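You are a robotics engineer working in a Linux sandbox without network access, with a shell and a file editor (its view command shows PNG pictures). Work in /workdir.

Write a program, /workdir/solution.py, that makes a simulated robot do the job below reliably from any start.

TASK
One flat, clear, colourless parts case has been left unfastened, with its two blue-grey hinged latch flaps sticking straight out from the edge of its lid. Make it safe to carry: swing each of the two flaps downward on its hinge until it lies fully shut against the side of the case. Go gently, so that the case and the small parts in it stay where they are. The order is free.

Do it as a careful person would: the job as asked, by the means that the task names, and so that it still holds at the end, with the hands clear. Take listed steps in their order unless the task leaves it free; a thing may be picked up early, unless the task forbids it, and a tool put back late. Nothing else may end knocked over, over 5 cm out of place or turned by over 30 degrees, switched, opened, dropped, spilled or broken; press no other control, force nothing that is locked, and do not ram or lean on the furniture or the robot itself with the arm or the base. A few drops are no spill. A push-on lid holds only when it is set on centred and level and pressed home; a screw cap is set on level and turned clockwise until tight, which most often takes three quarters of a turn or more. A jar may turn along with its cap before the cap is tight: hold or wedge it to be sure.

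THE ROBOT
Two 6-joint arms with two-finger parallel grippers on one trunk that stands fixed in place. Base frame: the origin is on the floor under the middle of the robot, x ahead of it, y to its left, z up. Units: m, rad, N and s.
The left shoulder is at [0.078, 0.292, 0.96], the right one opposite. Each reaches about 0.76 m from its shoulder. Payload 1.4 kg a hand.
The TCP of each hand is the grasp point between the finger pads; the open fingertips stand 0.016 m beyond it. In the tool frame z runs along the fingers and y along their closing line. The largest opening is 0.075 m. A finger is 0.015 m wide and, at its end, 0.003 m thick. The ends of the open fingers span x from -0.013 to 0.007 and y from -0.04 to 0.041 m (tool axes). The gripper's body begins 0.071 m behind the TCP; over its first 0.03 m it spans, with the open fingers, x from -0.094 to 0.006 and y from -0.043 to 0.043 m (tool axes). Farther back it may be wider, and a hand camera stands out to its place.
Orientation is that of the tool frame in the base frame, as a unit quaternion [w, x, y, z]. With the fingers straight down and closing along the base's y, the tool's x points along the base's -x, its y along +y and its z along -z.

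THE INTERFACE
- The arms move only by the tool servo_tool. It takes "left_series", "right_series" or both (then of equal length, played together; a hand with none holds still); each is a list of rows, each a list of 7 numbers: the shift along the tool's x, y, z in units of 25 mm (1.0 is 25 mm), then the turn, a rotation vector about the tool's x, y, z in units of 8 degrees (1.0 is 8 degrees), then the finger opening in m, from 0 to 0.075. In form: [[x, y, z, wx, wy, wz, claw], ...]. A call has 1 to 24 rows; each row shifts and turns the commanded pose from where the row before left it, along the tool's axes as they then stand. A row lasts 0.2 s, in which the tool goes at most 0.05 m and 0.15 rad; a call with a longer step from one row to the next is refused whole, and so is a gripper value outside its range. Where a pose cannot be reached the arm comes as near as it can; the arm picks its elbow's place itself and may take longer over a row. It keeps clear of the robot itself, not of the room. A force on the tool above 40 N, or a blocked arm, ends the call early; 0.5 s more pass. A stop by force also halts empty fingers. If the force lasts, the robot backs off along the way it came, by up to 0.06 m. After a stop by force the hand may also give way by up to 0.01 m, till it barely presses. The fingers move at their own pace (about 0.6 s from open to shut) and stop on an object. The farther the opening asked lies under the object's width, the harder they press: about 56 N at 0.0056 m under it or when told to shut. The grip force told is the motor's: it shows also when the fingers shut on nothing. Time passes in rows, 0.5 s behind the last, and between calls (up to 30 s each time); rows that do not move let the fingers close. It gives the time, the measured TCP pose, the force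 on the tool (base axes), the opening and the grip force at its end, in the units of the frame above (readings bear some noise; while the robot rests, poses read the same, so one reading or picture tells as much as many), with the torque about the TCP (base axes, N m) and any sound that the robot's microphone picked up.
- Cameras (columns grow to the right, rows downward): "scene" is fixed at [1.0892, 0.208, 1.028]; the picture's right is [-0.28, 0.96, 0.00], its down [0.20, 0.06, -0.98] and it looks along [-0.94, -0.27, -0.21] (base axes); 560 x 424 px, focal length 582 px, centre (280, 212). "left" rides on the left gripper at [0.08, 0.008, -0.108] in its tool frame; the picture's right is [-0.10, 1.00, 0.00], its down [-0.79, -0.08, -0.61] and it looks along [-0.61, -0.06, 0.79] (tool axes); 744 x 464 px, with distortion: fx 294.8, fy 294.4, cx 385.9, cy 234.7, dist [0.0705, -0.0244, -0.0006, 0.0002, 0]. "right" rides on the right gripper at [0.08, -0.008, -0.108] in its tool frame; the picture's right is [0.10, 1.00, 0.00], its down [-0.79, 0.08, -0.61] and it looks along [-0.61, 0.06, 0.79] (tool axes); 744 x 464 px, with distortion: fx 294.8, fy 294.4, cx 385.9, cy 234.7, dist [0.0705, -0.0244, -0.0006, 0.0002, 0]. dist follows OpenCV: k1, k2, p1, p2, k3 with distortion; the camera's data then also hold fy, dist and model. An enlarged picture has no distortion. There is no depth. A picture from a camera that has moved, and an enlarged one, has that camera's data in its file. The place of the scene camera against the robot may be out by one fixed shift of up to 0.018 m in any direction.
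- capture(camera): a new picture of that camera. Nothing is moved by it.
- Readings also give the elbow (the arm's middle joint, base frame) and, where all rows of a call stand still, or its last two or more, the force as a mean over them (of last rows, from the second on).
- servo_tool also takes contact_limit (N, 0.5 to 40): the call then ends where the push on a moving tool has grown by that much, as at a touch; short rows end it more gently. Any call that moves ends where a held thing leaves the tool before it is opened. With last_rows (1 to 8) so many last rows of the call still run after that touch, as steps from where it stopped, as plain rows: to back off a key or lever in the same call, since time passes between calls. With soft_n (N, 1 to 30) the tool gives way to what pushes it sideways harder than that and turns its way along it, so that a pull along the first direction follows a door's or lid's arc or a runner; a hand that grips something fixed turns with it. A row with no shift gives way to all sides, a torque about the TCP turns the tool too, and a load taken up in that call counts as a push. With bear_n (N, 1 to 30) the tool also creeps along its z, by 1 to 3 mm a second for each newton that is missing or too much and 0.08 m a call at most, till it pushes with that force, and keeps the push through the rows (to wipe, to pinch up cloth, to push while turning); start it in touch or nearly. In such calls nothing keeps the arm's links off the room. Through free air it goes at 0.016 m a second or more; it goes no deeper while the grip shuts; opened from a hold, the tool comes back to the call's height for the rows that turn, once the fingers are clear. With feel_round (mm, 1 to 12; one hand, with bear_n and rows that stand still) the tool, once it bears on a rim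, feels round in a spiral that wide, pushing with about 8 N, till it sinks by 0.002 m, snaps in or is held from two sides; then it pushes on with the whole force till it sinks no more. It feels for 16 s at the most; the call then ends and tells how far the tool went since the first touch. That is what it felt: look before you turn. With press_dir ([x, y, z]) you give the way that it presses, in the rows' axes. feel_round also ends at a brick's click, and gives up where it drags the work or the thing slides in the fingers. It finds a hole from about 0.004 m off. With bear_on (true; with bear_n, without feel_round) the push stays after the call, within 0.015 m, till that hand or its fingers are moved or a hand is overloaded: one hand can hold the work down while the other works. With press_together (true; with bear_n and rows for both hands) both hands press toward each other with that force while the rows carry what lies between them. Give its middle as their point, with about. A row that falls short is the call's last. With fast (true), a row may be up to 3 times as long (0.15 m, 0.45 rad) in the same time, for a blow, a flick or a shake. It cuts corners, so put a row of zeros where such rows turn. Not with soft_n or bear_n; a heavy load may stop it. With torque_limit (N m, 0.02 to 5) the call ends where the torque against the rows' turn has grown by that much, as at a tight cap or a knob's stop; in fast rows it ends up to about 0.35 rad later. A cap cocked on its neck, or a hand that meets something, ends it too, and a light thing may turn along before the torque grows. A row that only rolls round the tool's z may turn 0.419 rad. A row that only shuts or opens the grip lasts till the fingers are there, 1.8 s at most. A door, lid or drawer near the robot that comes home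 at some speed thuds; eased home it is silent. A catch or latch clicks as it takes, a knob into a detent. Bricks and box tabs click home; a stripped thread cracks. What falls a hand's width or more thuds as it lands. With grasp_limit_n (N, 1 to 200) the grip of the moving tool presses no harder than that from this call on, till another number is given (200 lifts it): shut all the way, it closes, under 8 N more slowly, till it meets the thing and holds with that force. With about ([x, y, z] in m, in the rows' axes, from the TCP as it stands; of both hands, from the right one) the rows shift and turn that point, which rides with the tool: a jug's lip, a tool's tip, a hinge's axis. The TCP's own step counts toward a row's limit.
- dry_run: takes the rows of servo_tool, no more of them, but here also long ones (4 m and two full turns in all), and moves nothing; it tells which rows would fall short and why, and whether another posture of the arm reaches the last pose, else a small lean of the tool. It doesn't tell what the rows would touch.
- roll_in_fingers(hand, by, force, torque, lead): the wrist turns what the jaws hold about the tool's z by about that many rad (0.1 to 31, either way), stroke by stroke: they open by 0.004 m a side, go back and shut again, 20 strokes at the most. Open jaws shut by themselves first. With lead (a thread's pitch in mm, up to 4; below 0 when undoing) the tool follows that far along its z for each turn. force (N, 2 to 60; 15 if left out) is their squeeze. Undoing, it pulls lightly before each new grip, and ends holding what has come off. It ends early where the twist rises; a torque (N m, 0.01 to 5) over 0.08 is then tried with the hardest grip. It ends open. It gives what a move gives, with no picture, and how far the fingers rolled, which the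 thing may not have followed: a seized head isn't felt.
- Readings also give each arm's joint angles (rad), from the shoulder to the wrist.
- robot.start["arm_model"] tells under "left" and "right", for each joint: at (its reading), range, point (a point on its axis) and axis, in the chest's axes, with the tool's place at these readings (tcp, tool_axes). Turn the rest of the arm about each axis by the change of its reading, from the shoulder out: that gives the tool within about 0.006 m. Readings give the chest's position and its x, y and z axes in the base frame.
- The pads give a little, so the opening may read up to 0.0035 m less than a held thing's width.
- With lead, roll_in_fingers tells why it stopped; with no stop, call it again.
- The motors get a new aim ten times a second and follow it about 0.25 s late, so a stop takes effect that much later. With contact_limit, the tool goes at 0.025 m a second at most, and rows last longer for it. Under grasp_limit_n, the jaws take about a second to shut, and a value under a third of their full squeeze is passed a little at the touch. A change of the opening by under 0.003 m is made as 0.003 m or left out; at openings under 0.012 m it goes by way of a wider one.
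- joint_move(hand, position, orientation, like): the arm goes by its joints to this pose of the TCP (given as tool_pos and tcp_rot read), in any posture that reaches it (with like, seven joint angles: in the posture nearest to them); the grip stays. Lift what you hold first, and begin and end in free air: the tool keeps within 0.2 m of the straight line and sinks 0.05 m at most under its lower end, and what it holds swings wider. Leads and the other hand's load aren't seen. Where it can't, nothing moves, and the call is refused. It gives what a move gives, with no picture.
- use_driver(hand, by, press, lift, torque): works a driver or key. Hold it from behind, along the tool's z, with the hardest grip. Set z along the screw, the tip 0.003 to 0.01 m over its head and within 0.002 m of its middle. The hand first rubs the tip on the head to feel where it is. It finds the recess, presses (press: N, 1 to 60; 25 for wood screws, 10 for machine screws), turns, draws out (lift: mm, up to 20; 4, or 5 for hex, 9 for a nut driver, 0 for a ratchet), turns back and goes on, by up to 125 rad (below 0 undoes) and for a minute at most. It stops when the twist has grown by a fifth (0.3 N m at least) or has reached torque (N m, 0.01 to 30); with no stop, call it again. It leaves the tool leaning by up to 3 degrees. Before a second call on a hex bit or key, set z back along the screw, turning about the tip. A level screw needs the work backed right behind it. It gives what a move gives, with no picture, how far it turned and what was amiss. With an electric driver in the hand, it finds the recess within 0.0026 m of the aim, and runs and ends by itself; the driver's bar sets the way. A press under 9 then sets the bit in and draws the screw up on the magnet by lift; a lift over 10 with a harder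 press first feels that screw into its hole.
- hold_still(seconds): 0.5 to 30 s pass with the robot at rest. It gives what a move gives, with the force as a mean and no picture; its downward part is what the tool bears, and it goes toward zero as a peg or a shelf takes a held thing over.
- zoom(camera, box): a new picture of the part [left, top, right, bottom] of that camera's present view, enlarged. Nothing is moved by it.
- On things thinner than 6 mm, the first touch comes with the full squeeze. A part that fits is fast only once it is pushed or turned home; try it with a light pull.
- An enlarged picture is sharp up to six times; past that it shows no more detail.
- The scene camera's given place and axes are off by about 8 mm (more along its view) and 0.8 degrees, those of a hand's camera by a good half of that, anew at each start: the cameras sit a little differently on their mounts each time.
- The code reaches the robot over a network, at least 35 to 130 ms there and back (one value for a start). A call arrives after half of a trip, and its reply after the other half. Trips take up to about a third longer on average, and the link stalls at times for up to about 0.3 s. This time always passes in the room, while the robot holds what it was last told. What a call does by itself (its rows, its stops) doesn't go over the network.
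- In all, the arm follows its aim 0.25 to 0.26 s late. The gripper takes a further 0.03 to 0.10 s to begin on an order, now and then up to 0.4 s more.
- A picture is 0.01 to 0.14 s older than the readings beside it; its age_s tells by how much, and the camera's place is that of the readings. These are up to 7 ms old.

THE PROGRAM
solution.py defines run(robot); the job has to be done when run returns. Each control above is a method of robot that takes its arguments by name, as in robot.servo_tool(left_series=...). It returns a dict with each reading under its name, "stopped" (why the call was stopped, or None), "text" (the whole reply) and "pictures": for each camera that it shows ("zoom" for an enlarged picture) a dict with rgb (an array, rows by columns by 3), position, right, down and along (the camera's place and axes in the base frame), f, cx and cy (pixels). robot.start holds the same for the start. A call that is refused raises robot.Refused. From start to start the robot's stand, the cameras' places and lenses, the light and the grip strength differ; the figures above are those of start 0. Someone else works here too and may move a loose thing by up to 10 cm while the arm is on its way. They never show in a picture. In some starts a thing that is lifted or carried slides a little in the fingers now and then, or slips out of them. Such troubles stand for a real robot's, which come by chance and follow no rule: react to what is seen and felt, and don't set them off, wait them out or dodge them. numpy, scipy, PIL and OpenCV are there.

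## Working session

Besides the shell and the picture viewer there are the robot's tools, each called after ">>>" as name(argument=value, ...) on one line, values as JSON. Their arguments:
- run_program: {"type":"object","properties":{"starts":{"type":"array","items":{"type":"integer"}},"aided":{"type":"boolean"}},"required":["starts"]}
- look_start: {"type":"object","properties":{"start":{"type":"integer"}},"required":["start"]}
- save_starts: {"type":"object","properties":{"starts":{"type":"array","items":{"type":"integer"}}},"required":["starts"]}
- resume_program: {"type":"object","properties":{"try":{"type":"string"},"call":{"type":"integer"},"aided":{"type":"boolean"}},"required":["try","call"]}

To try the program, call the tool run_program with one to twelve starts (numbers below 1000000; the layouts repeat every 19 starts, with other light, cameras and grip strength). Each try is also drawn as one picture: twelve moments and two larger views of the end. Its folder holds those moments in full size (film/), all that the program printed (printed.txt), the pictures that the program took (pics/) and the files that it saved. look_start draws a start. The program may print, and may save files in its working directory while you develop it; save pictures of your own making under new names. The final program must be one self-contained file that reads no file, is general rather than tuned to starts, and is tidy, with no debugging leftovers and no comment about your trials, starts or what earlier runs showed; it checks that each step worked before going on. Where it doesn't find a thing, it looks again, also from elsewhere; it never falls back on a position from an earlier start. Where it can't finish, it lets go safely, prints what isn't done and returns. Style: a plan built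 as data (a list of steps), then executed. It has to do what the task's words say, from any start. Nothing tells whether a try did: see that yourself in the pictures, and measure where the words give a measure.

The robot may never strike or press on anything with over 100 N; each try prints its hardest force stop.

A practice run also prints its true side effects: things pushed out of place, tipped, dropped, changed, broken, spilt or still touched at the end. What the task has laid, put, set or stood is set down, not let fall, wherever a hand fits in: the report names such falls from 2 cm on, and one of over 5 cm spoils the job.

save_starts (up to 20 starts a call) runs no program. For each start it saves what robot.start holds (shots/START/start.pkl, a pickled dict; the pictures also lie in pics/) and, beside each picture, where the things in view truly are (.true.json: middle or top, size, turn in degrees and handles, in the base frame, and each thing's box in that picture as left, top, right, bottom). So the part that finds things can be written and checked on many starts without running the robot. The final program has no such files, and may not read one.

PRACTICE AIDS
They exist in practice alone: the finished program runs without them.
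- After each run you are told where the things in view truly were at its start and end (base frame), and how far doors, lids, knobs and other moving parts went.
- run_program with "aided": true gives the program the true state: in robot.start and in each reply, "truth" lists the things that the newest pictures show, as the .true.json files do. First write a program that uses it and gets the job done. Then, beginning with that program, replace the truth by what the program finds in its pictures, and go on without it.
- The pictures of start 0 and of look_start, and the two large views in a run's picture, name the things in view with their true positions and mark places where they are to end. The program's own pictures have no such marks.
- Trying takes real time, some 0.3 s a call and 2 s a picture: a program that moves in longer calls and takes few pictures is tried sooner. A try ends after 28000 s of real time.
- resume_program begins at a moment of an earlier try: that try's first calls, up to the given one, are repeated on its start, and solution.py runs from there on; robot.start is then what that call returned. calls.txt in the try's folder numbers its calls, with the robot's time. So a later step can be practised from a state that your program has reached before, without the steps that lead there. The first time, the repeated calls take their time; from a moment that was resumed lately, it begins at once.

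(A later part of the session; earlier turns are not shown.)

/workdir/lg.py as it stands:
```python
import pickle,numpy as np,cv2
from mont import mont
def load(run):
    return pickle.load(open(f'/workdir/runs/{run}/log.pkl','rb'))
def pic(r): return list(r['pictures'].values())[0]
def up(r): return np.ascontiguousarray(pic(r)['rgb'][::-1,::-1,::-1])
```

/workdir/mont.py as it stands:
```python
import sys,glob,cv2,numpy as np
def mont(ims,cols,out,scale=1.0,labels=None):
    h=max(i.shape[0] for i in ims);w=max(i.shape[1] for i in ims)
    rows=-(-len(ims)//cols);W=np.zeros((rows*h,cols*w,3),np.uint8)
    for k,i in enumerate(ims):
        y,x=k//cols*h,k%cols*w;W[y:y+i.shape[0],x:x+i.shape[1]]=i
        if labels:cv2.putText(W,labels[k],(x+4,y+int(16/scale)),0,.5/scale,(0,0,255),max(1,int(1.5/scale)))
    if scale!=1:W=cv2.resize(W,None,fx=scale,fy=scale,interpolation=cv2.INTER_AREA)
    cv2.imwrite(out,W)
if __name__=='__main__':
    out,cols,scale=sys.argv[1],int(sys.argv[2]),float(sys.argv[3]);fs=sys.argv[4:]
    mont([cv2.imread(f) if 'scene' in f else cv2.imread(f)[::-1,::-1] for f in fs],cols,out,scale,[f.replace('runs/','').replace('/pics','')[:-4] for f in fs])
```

>>> run_program(starts=[2,4,6,9,10,13,15,17], aided=true)

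```text
start 2: the program ran to its end; ended at 46 s after 68 calls; force stops 0; side effects: none; picture: runs/006_start2/film.png
truly, at the start (base frame, m): upper clear parts case left latch middle [0.676, 0.03, 0.797], turned to 90.0 degrees (shut 0.0, open 90.0); upper clear parts case right latch middle [0.676, -0.131, 0.797], turned to 90.0 degrees (shut 0.0, open 90.0)
truly, at the end (base frame, m): upper clear parts case left latch middle [0.689, 0.029, 0.783], turned to 0.0 degrees (shut 0.0, open 90.0); upper clear parts case right latch middle [0.689, -0.132, 0.786], turned to 33.1 degrees (shut 0.0, open 90.0); brass pinion middle [0.736, -0.132, 0.757], turned -69.0 degrees; wheel hex middle [0.729, 0.067, 0.756], turned -103.0 degrees; brass pinion middle [0.735, -0.164, 0.757], turned -96.0 degrees; wheel hex middle [0.732, -0.065, 0.756], turned -78.0 degrees; wheel hex middle [0.729, 0.035, 0.756], turned -111.0 degrees; wheel hex middle [0.733, -0.033, 0.756], turned -94.0 degrees; brass pinion middle [0.761, -0.148, 0.757], turned -95.0 degrees; wheel hex middle [0.754, 0.05, 0.756], turned -102.0 degrees; wheel hex middle [0.757, -0.049, 0.756], turned -96.0 degrees; upper clear parts case lid middle [0.789, -0.048, 0.794], turned to -0.0 degrees (shut 0.0, open 115.0); upper clear parts case middle [0.787, -0.048, 0.77], turned -88.0 degrees; rod end middle [0.825, -0.062, 0.755], turned -79.0 degrees; cream spur gear middle [0.834, -0.146, 0.757], turned -88.0 degrees; cream spur gear middle [0.827, 0.053, 0.757], turned -88.0 degrees
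truly, parts that move: upper clear parts case left latch turns from 0 (shut) to 90 (open) degrees: 90 at the start, 0 to 90 on the way, 0 at the end; upper clear parts case right latch turns from 0 (shut) to 90 (open) degrees: 90 at the start, 32.6 to 90 on the way, 33.1 at the end; upper clear parts case lid turns from 0 (shut) to 115 (open) degrees: -0 at the start, -0 to -0 on the way, -0 at the end
[('left', 9, 'click'), ('right', -4.5, None)]

start 4: the program ran to its end; ended at 37 s after 59 calls; force stops 0; side effects: none; picture: runs/006_start4/film.png
truly, at the start (base frame, m): upper clear parts case left latch middle [0.626, 0.13, 0.797], turned to 90.0 degrees (shut 0.0, open 90.0); upper clear parts case right latch middle [0.626, -0.031, 0.797], turned to 90.0 degrees (shut 0.0, open 90.0); brass pinion middle [0.673, -0.065, 0.757], turned -98.0 degrees; brass pinion middle [0.675, -0.033, 0.757], turned -71.0 degrees; brass pinion middle [0.699, -0.05, 0.757], turned -97.0 degrees; wheel hex middle [0.673, 0.035, 0.756], turned -80.0 degrees; wheel hex middle [0.675, 0.067, 0.756], turned -96.0 degrees; wheel hex middle [0.699, 0.05, 0.756], turned -98.0 degrees; upper clear parts case lid middle [0.73, 0.05, 0.794], turned to -0.0 degrees (shut 0.0, open 115.0); wheel hex middle [0.675, 0.166, 0.756], turned -105.0 degrees; upper clear parts case middle [0.728, 0.05, 0.77], turned -90.0 degrees; cream spur gear middle [0.772, -0.05, 0.757], turned -90.0 degrees
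truly, at the end (base frame, m): upper clear parts case left latch middle [0.633, 0.13, 0.783], turned to 0.0 degrees (shut 0.0, open 90.0); upper clear parts case right latch middle [0.633, -0.031, 0.783], turned to -0.0 degrees (shut 0.0, open 90.0); wheel hex middle [0.673, 0.134, 0.756], turned -113.0 degrees; wheel hex middle [0.675, 0.166, 0.756], turned -105.0 degrees; wheel hex middle [0.675, 0.067, 0.756], turned -96.0 degrees; brass pinion middle [0.673, -0.065, 0.757], turned -98.0 degrees; wheel hex middle [0.673, 0.035, 0.756], turned -80.0 degrees; wheel hex middle [0.699, 0.149, 0.756], turned -104.0 degrees; brass pinion middle [0.675, -0.033, 0.757], turned -71.0 degrees; upper clear parts case lid middle [0.73, 0.05, 0.794], turned to -0.0 degrees (shut 0.0, open 115.0); wheel hex middle [0.699, 0.05, 0.756], turned -98.0 degrees; brass pinion middle [0.699, -0.05, 0.757], turned -97.0 degrees; upper clear parts case middle [0.728, 0.05, 0.77], turned -90.0 degrees; cream spur gear middle [0.772, 0.149, 0.757], turned -90.0 degrees; rod end middle [0.767, 0.067, 0.755], turned -94.0 degrees; rod end middle [0.765, 0.035, 0.755], turned -81.0 degrees
truly, parts that move: upper clear parts case left latch turns from 0 (shut) to 90 (open) degrees: 90 at the start, 0 to 90 on the way, 0 at the end; upper clear parts case right latch turns from 0 (shut) to 90 (open) degrees: 90 at the start, -0 to 90 on the way, -0 at the end; upper clear parts case lid turns from 0 (shut) to 115 (open) degrees: -0 at the start, -0 to -0 on the way, -0 at the end
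[('left', 10.5, 'click'), ('right', 7.5, 'click')]

start 6: the program ran to its end; ended at 35 s after 58 calls; force stops 0; side effects: none; picture: runs/006_start6/film.png
truly, at the start (base frame, m): upper clear parts case left latch middle [0.676, 0.03, 0.797], turned to 90.0 degrees (shut 0.0, open 90.0); upper clear parts case right latch middle [0.676, -0.131, 0.797], turned to 90.0 degrees (shut 0.0, open 90.0); wheel hex middle [0.725, 0.066, 0.756], turned -105.0 degrees; wheel hex middle [0.723, 0.034, 0.756], turned -113.0 degrees
truly, at the end (base frame, m): upper clear parts case left latch middle [0.683, 0.03, 0.783], turned to 0.0 degrees (shut 0.0, open 90.0); upper clear parts case right latch middle [0.683, -0.131, 0.783], turned to -0.0 degrees (shut 0.0, open 90.0); brass pinion middle [0.725, -0.133, 0.757], turned -71.0 degrees; brass pinion middle [0.723, -0.165, 0.757], turned -98.0 degrees; wheel hex middle [0.723, -0.065, 0.756], turned -80.0 degrees; wheel hex middle [0.725, 0.066, 0.756], turned -105.0 degrees; wheel hex middle [0.725, -0.033, 0.756], turned -96.0 degrees; wheel hex middle [0.723, 0.034, 0.756], turned -113.0 degrees; brass pinion middle [0.749, -0.15, 0.757], turned -97.0 degrees; wheel hex middle [0.749, -0.05, 0.756], turned -98.0 degrees; upper clear parts case lid middle [0.78, -0.05, 0.794], turned to -0.0 degrees (shut 0.0, open 115.0); wheel hex middle [0.749, 0.049, 0.756], turned -104.0 degrees; upper clear parts case middle [0.778, -0.05, 0.77], turned -90.0 degrees; cream spur gear middle [0.822, -0.15, 0.757], turned -90.0 degrees; rod end middle [0.815, -0.065, 0.755], turned -81.0 degrees; rod end middle [0.817, -0.033, 0.755], turned -94.0 degrees
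truly, parts that move: upper clear parts case left latch turns from 0 (shut) to 90 (open) degrees: 90 at the start, 0 to 90 on the way, 0 at the end; upper clear parts case right latch turns from 0 (shut) to 90 (open) degrees: 90 at the start, -0 to 90 on the way, -0 at the end; upper clear parts case lid turns from 0 (shut) to 115 (open) degrees: -0 at the start, -0 to -0 on the way, -0 at the end
[('left', 10.5, 'click'), ('right', 9, 'click')]

start 9: the program ran to its end; ended at 37 s after 61 calls; force stops 0; side effects: none; picture: runs/006_start9/film.png
truly, at the start (base frame, m): upper clear parts case left latch middle [0.626, 0.08, 0.797], turned to 90.0 degrees (shut 0.0, open 90.0); upper clear parts case right latch middle [0.626, -0.081, 0.797], turned to 90.0 degrees (shut 0.0, open 90.0); wheel hex middle [0.675, 0.116, 0.756], turned -105.0 degrees; wheel hex middle [0.673, 0.084, 0.756], turned -113.0 degrees; wheel hex middle [0.699, 0.099, 0.756], turned -104.0 degrees; wheel hex middle [0.675, 0.017, 0.756], turned -96.0 degrees; wheel hex middle [0.673, -0.015, 0.756], turned -80.0 degrees; wheel hex middle [0.699, 0.0, 0.756], turned -98.0 degrees; upper clear parts case lid middle [0.73, 0.0, 0.794], turned to -0.0 degrees (shut 0.0, open 115.0); brass pinion middle [0.673, -0.115, 0.757], turned -98.0 degrees; brass pinion middle [0.675, -0.083, 0.757], turned -71.0 degrees; upper clear parts case middle [0.728, 0.0, 0.77], turned -90.0 degrees
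truly, at the end (base frame, m): upper clear parts case left latch middle [0.633, 0.08, 0.783], turned to -0.0 degrees (shut 0.0, open 90.0); upper clear parts case right latch middle [0.633, -0.081, 0.783], turned to 0.0 degrees (shut 0.0, open 90.0); wheel hex middle [0.675, 0.116, 0.756], turned -105.0 degrees; brass pinion middle [0.673, -0.115, 0.757], turned -98.0 degrees; wheel hex middle [0.673, 0.084, 0.756], turned -113.0 degrees; brass pinion middle [0.675, -0.083, 0.757], turned -71.0 degrees; wheel hex middle [0.699, 0.099, 0.756], turned -104.0 degrees; brass pinion middle [0.699, -0.1, 0.757], turned -97.0 degrees; wheel hex middle [0.675, 0.017, 0.756], turned -96.0 degrees; wheel hex middle [0.673, -0.015, 0.756], turned -80.0 degrees; upper clear parts case lid middle [0.73, 0.0, 0.794], turned to -0.0 degrees (shut 0.0, open 115.0); wheel hex middle [0.699, 0.0, 0.756], turned -98.0 degrees; upper clear parts case middle [0.729, 0.0, 0.77], turned -90.0 degrees; cream spur gear middle [0.772, 0.099, 0.757], turned -90.0 degrees; cream spur gear middle [0.772, -0.1, 0.757], turned -90.0 degrees; rod end middle [0.766, -0.015, 0.755], turned -81.0 degrees
truly, parts that move: upper clear parts case left latch turns from 0 (shut) to 90 (open) degrees: 90 at the start, -0 to 90 on the way, -0 at the end; upper clear parts case right latch turns from 0 (shut) to 90 (open) degrees: 90 at the start, 0 to 90 on the way, 0 at the end; upper clear parts case lid turns from 0 (shut) to 115 (open) degrees: -0 at the start, -0 to -0 on the way, -0 at the end
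[('left', 9, 'click'), ('right', 6, 'click')]

start 10: the program ran to its end; ended at 39 s after 61 calls; force stops 0; side effects: none; picture: runs/006_start10/film.png
truly, at the start (base frame, m): upper clear parts case left latch middle [0.676, 0.03, 0.797], turned to 90.0 degrees (shut 0.0, open 90.0); upper clear parts case right latch middle [0.676, -0.131, 0.797], turned to 90.0 degrees (shut 0.0, open 90.0); brass pinion middle [0.723, -0.165, 0.757], turned -98.0 degrees; brass pinion middle [0.725, -0.133, 0.757], turned -71.0 degrees; wheel hex middle [0.723, -0.065, 0.756], turned -80.0 degrees; wheel hex middle [0.725, -0.033, 0.756], turned -96.0 degrees; brass pinion middle [0.749, -0.15, 0.757], turned -97.0 degrees; wheel hex middle [0.749, -0.05, 0.756], turned -98.0 degrees; wheel hex middle [0.723, 0.034, 0.756], turned -113.0 degrees
truly, at the end (base frame, m): upper clear parts case left latch middle [0.683, 0.03, 0.783], turned to -0.0 degrees (shut 0.0, open 90.0); upper clear parts case right latch middle [0.684, -0.131, 0.783], turned to 0.1 degrees (shut 0.0, open 90.0); brass pinion middle [0.725, -0.132, 0.757], turned -71.0 degrees; brass pinion middle [0.723, -0.164, 0.757], turned -97.0 degrees; wheel hex middle [0.725, 0.066, 0.756], turned -105.0 degrees; wheel hex middle [0.723, -0.065, 0.756], turned -80.0 degrees; wheel hex middle [0.723, 0.034, 0.756], turned -112.0 degrees; wheel hex middle [0.725, -0.033, 0.756], turned -96.0 degrees; brass pinion middle [0.749, -0.149, 0.757], turned -97.0 degrees; wheel hex middle [0.749, 0.049, 0.756], turned -104.0 degrees; wheel hex middle [0.749, -0.05, 0.756], turned -98.0 degrees; upper clear parts case lid middle [0.781, -0.05, 0.794], turned to -0.0 degrees (shut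 0.0, open 115.0); upper clear parts case middle [0.779, -0.05, 0.77], turned -90.0 degrees; rod end middle [0.816, -0.065, 0.755], turned -81.0 degrees; cream spur gear middle [0.823, -0.15, 0.757], turned -90.0 degrees; cream spur gear middle [0.823, 0.049, 0.757], turned -90.0 degrees
truly, parts that move: upper clear parts case left latch turns from 0 (shut) to 90 (open) degrees: 90 at the start, -0 to 90 on the way, -0 at the end; upper clear parts case right latch turns from 0 (shut) to 90 (open) degrees: 90 at the start, 0.1 to 90 on the way, 0.1 at the end; upper clear parts case lid turns from 0 (shut) to 115 (open) degrees: -0 at the start, -0 to -0 on the way, -0 at the end
[('left', 7.5, 'click'), ('right', 7.5, 'click')]

start 13: the program ran to its end; ended at 44 s after 65 calls; force stops 0; side effects: none; picture: runs/006_start13/film.png
truly, at the start (base frame, m): upper clear parts case left latch middle [0.676, 0.03, 0.797], turned to 90.0 degrees (shut 0.0, open 90.0); upper clear parts case right latch middle [0.676, -0.131, 0.797], turned to 90.0 degrees (shut 0.0, open 90.0); brass pinion middle [0.723, -0.165, 0.757], turned -98.0 degrees; brass pinion middle [0.725, -0.133, 0.757], turned -71.0 degrees; wheel hex middle [0.723, -0.065, 0.756], turned -80.0 degrees; brass pinion middle [0.749, -0.15, 0.757], turned -97.0 degrees; wheel hex middle [0.725, -0.033, 0.756], turned -96.0 degrees; wheel hex middle [0.749, -0.05, 0.756], turned -98.0 degrees; wheel hex middle [0.723, 0.034, 0.756], turned -113.0 degrees; upper clear parts case lid middle [0.78, -0.05, 0.794], turned to -0.0 degrees (shut 0.0, open 115.0); upper clear parts case middle [0.778, -0.05, 0.77], turned -90.0 degrees; wheel hex middle [0.725, 0.066, 0.756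], turned -105.0 degrees
truly, at the end (base frame, m): upper clear parts case left latch middle [0.687, 0.03, 0.783], turned to 0.0 degrees (shut 0.0, open 90.0); upper clear parts case right latch middle [0.691, -0.131, 0.783], turned to 0.0 degrees (shut 0.0, open 90.0); wheel hex middle [0.728, 0.067, 0.756], turned -103.0 degrees; brass pinion middle [0.733, -0.132, 0.757], turned -69.0 degrees; brass pinion middle [0.731, -0.164, 0.757], turned -96.0 degrees; wheel hex middle [0.729, -0.065, 0.756], turned -78.0 degrees; wheel hex middle [0.727, 0.035, 0.756], turned -111.0 degrees; wheel hex middle [0.73, -0.033, 0.756], turned -95.0 degrees; brass pinion middle [0.757, -0.148, 0.757], turned -95.0 degrees; wheel hex middle [0.752, 0.05, 0.756], turned -103.0 degrees; wheel hex middle [0.755, -0.049, 0.756], turned -97.0 degrees; upper clear parts case lid middle [0.786, -0.048, 0.794], turned to -0.0 degrees (shut 0.0, open 115.0); upper clear parts case middle [0.784, -0.048, 0.77], turned -89.0 degrees; rod end middle [0.822, -0.062, 0.755], turned -80.0 degrees; cream spur gear middle [0.831, -0.147, 0.757], turned -89.0 degrees; cream spur gear middle [0.826, 0.052, 0.757], turned -89.0 degrees
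truly, parts that move: upper clear parts case left latch turns from 0 (shut) to 90 (open) degrees: 90 at the start, 0 to 90 on the way, 0 at the end; upper clear parts case right latch turns from 0 (shut) to 90 (open) degrees: 90 at the start, 0 to 90 on the way, 0 at the end; upper clear parts case lid turns from 0 (shut) to 115 (open) degrees: -0 at the start, -0 to -0 on the way, -0 at the end
[('left', 12, 'click'), ('right', -3, 'click')]

start 15: the program ran to its end; ended at 43 s after 67 calls; force stops 0; side effects: none; picture: runs/006_start15/film.png
truly, at the start (base frame, m): upper clear parts case left latch middle [0.676, 0.03, 0.797], turned to 90.0 degrees (shut 0.0, open 90.0); upper clear parts case right latch middle [0.676, -0.131, 0.797], turned to 90.0 degrees (shut 0.0, open 90.0)
truly, at the end (base frame, m): upper clear parts case left latch middle [0.685, 0.03, 0.783], turned to 0.0 degrees (shut 0.0, open 90.0); upper clear parts case right latch middle [0.681, -0.131, 0.787], turned to 34.3 degrees (shut 0.0, open 90.0); wheel hex middle [0.726, 0.066, 0.756], turned -104.0 degrees; wheel hex middle [0.725, 0.034, 0.756], turned -112.0 degrees; brass pinion middle [0.728, -0.132, 0.757], turned -70.0 degrees; brass pinion middle [0.726, -0.164, 0.757], turned -97.0 degrees; wheel hex middle [0.726, -0.065, 0.756], turned -79.0 degrees; wheel hex middle [0.727, -0.033, 0.756], turned -96.0 degrees; wheel hex middle [0.751, 0.05, 0.756], turned -104.0 degrees; brass pinion middle [0.752, -0.149, 0.757], turned -96.0 degrees; wheel hex middle [0.751, -0.05, 0.756], turned -97.0 degrees; upper clear parts case lid middle [0.783, -0.049, 0.794], turned to -0.0 degrees (shut 0.0, open 115.0); upper clear parts case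 middle [0.781, -0.049, 0.77], turned -89.0 degrees; cream spur gear middle [0.824, 0.05, 0.757], turned -89.0 degrees; rod end middle [0.818, -0.064, 0.755], turned -80.0 degrees; cream spur gear middle [0.826, -0.149, 0.757], turned -89.0 degrees
truly, parts that move: upper clear parts case left latch turns from 0 (shut) to 90 (open) degrees: 90 at the start, 0 to 90 on the way, 0 at the end; upper clear parts case right latch turns from 0 (shut) to 90 (open) degrees: 90 at the start, 34.3 to 90 on the way, 34.3 at the end; upper clear parts case lid turns from 0 (shut) to 115 (open) degrees: -0 at the start, -0 to -0 on the way, -0 at the end
[('left', 10.5, 'click'), ('right', -4.5, None)]

start 17: the program ran to its end; ended at 35 s after 58 calls; force stops 0; side effects: none; picture: runs/006_start17/film.png
truly, at the start (base frame, m): upper clear parts case left latch middle [0.676, 0.08, 0.797], turned to 90.0 degrees (shut 0.0, open 90.0); upper clear parts case right latch middle [0.676, -0.081, 0.797], turned to 90.0 degrees (shut 0.0, open 90.0); brass pinion middle [0.723, -0.115, 0.757], turned -98.0 degrees; brass pinion middle [0.725, -0.083, 0.757], turned -71.0 degrees; wheel hex middle [0.723, -0.015, 0.756], turned -80.0 degrees; brass pinion middle [0.749, -0.1, 0.757], turned -97.0 degrees; wheel hex middle [0.725, 0.017, 0.756], turned -96.0 degrees; wheel hex middle [0.749, 0.0, 0.756], turned -98.0 degrees
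truly, at the end (base frame, m): upper clear parts case left latch middle [0.683, 0.08, 0.783], turned to -0.0 degrees (shut 0.0, open 90.0); upper clear parts case right latch middle [0.683, -0.081, 0.783], turned to -0.0 degrees (shut 0.0, open 90.0); wheel hex middle [0.725, 0.116, 0.756], turned -105.0 degrees; brass pinion middle [0.723, -0.115, 0.757], turned -98.0 degrees; wheel hex middle [0.723, 0.084, 0.756], turned -113.0 degrees; brass pinion middle [0.725, -0.083, 0.757], turned -71.0 degrees; wheel hex middle [0.749, 0.099, 0.756], turned -104.0 degrees; brass pinion middle [0.749, -0.1, 0.757], turned -97.0 degrees; wheel hex middle [0.725, 0.017, 0.756], turned -96.0 degrees; wheel hex middle [0.723, -0.015, 0.756], turned -80.0 degrees; wheel hex middle [0.749, 0.0, 0.756], turned -98.0 degrees; upper clear parts case lid middle [0.78, 0.0, 0.794], turned to -0.0 degrees (shut 0.0, open 115.0); upper clear parts case middle [0.778, 0.0, 0.77], turned -90.0 degrees; cream spur gear middle [0.822, 0.099, 0.757], turned -90.0 degrees; cream spur gear middle [0.822, -0.1, 0.757], turned -90.0 degrees; rod end middle [0.815, -0.015, 0.755], turned -81.0 degrees
truly, parts that move: upper clear parts case left latch turns from 0 (shut) to 90 (open) degrees: 90 at the start, -0 to 90 on the way, -0 at the end; upper clear parts case right latch turns from 0 (shut) to 90 (open) degrees: 90 at the start, -0 to 90 on the way, -0 at the end; upper clear parts case lid turns from 0 (shut) to 115 (open) degrees: -0 at the start, -0 to -0 on the way, -0 at the end
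[('left', 10.5, 'click'), ('right', 9, 'click')]
```

```bash
cd /workdir; cat >> lg.py <<'E'
RUNS=['005_start%d'%s for s in(0,1,3,5)]+['006_start%d'%s for s in(2,4,6,9,10,13,15,17)]
E
python3 -c "
from lg import *
A=[];B=[];C=[];la=[]
for n in RUNS:
    L=dict(load(n))
    for h in('left','right'):
        A.append(up(L['pressed '+h])[40:400,170:570]);B.append(up(L['surveyz '+h])[110:]);C.append(up(L['ready_'+h+' '+h])[100:400,160:580]);la.append(n[4:]+h[0])
mont(A,6,'pics/m.png',.6,la);mont(B,4,'pics/m2.png',.6,la);mont(C,6,'pics/m3.png',.65,la)"
```

```text
(no output)
```

View /workdir/pics/m.png

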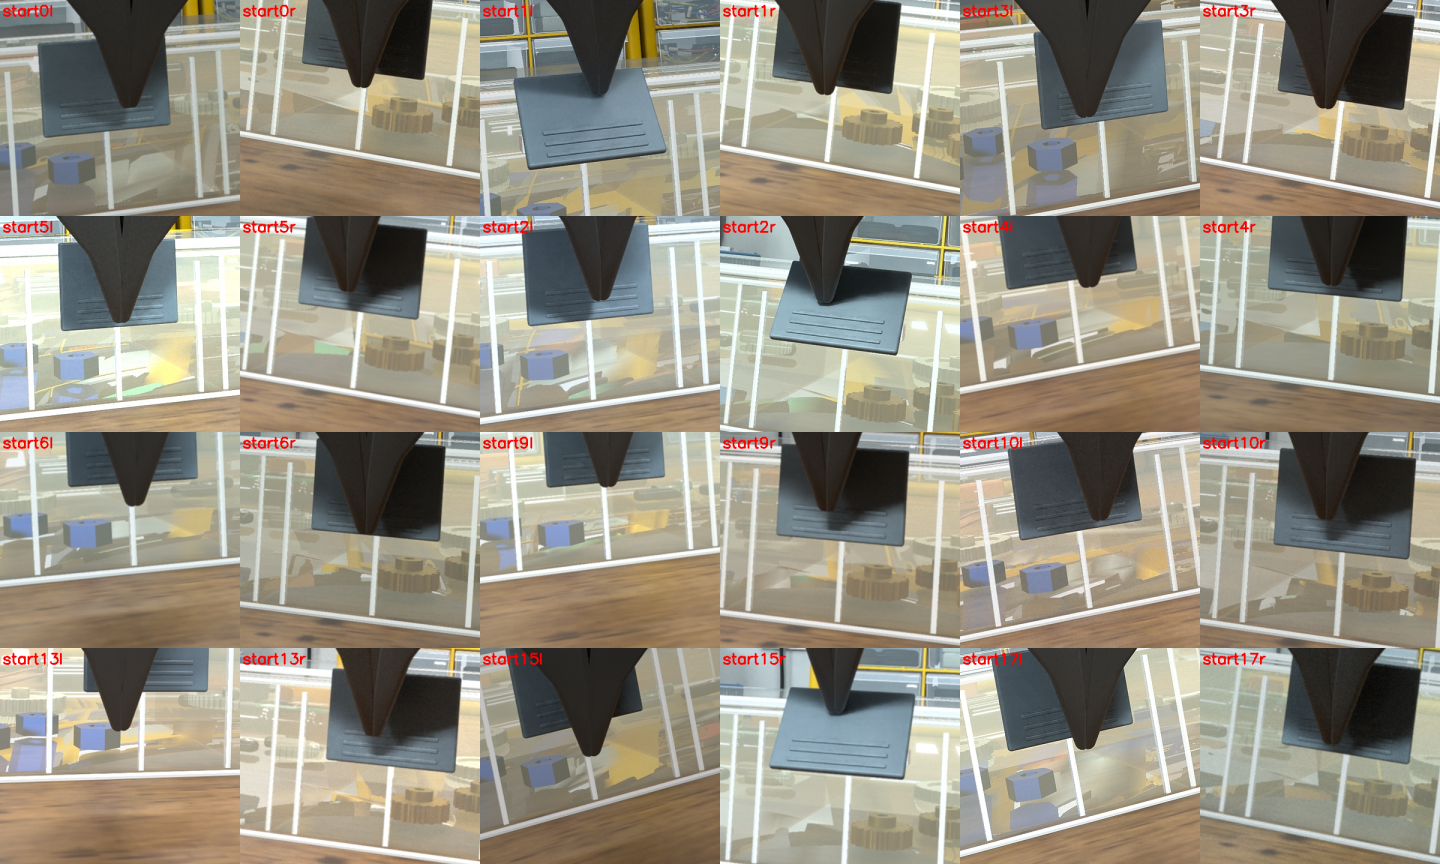

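View /workdir/pics/m2.png

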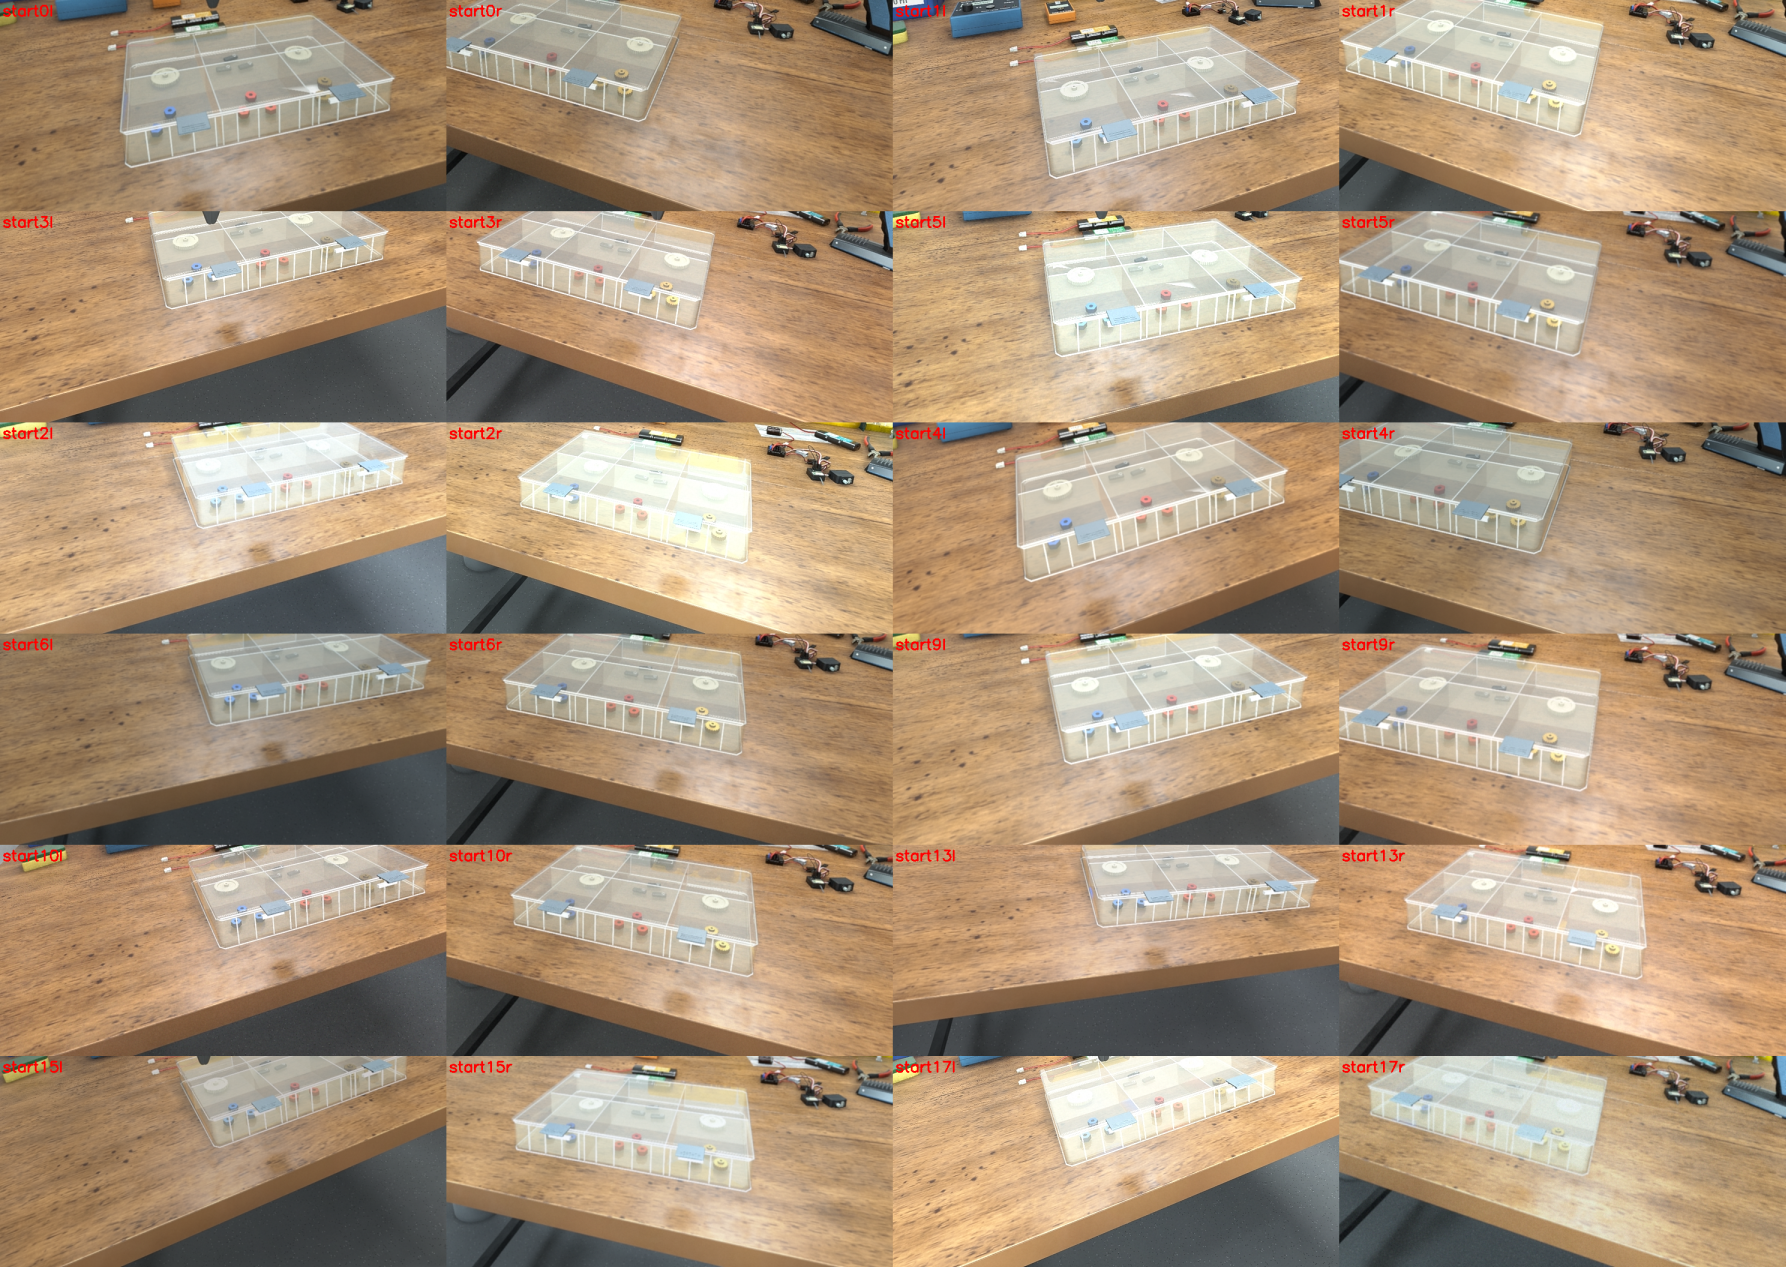

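View /workdir/pics/m3.png

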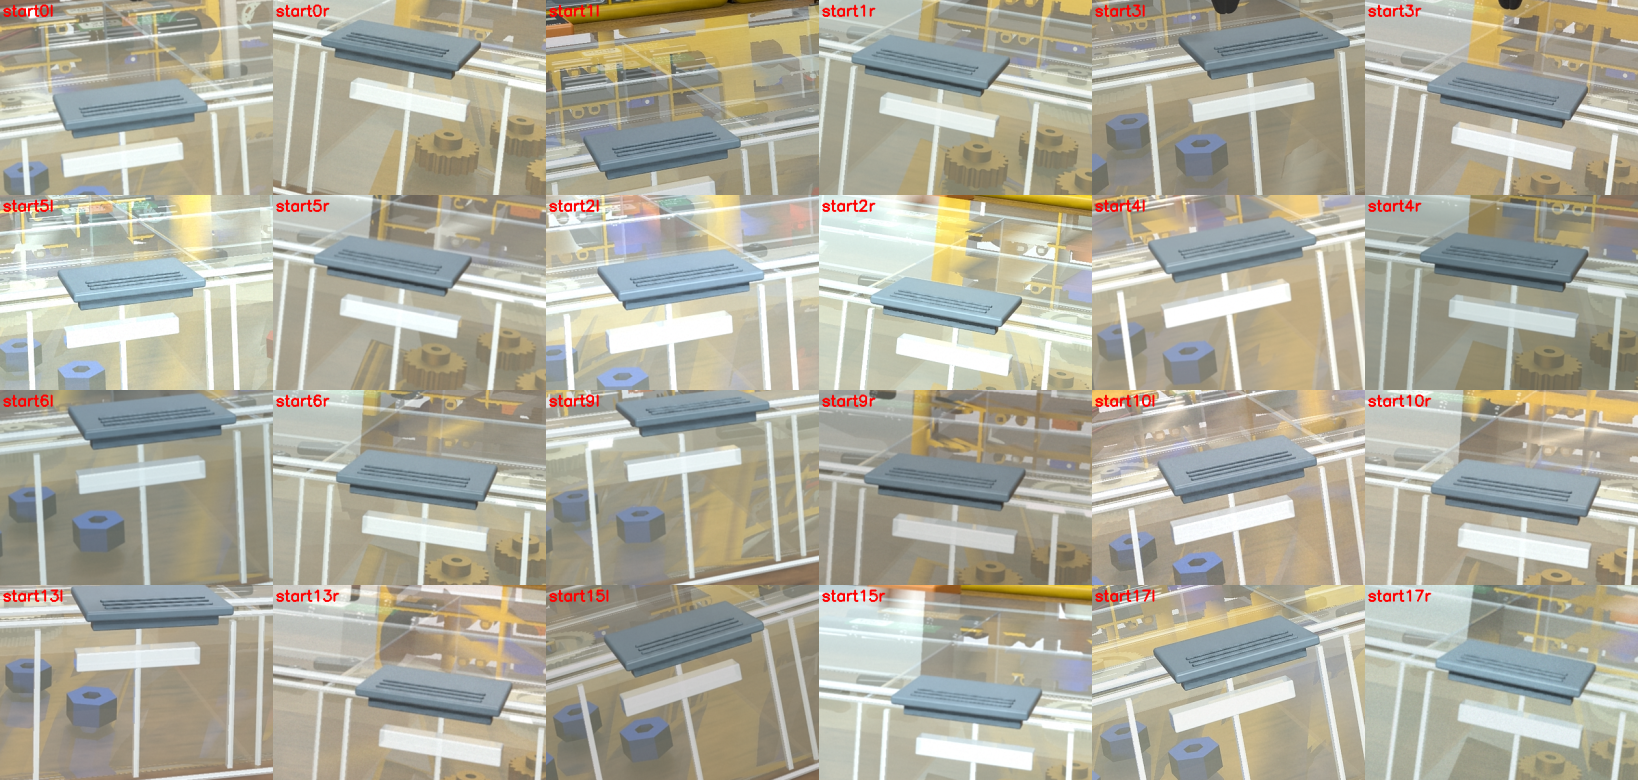

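```bash
cd /workdir; cat > cue.py <<'E'
from lg import *
def cue(rgb):
    l=np.log(cv2.GaussianBlur(rgb.astype(np.float32),(0,0),.7)+12)
    gr=l[...,1]-l[...,0];bg=l[...,2]-l[...,1]
    return gr+bg-2.5*np.maximum(bg-gr,0)*(bg>0)
A=[]
for n,t in[('006_start2','surveyz right'),('006_start6','survey left'),('006_start17','look right'),('006_start15','ready_right right'),('006_start13','after_left left'),('005_start5','look_left left')]:
    r=dict(load(n))[t];u=up(r);c=cue(u[...,::-1])
    A+=[u,cv2.applyColorMap(np.clip((c+.3)/.8*255,0,255).astype(np.uint8),cv2.COLORMAP_TURBO)]
mont(A,4,'pics/m.png',.6)
r=dict(load('006_start2'))['look_right left'];a=cv2.resize(up(r)[120:400,180:620],None,fx=1.8,fy=1.8,interpolation=cv2.INTER_CUBIC)
r=dict(load('006_start4'))['after_left left'];b=cv2.resize(up(r)[150:430,150:590],None,fx=1.8,fy=1.8,interpolation=cv2.INTER_CUBIC)
mont([a,b],2,'pics/m2.png')
E
python3 cue.py
```

```text
(no output)
```

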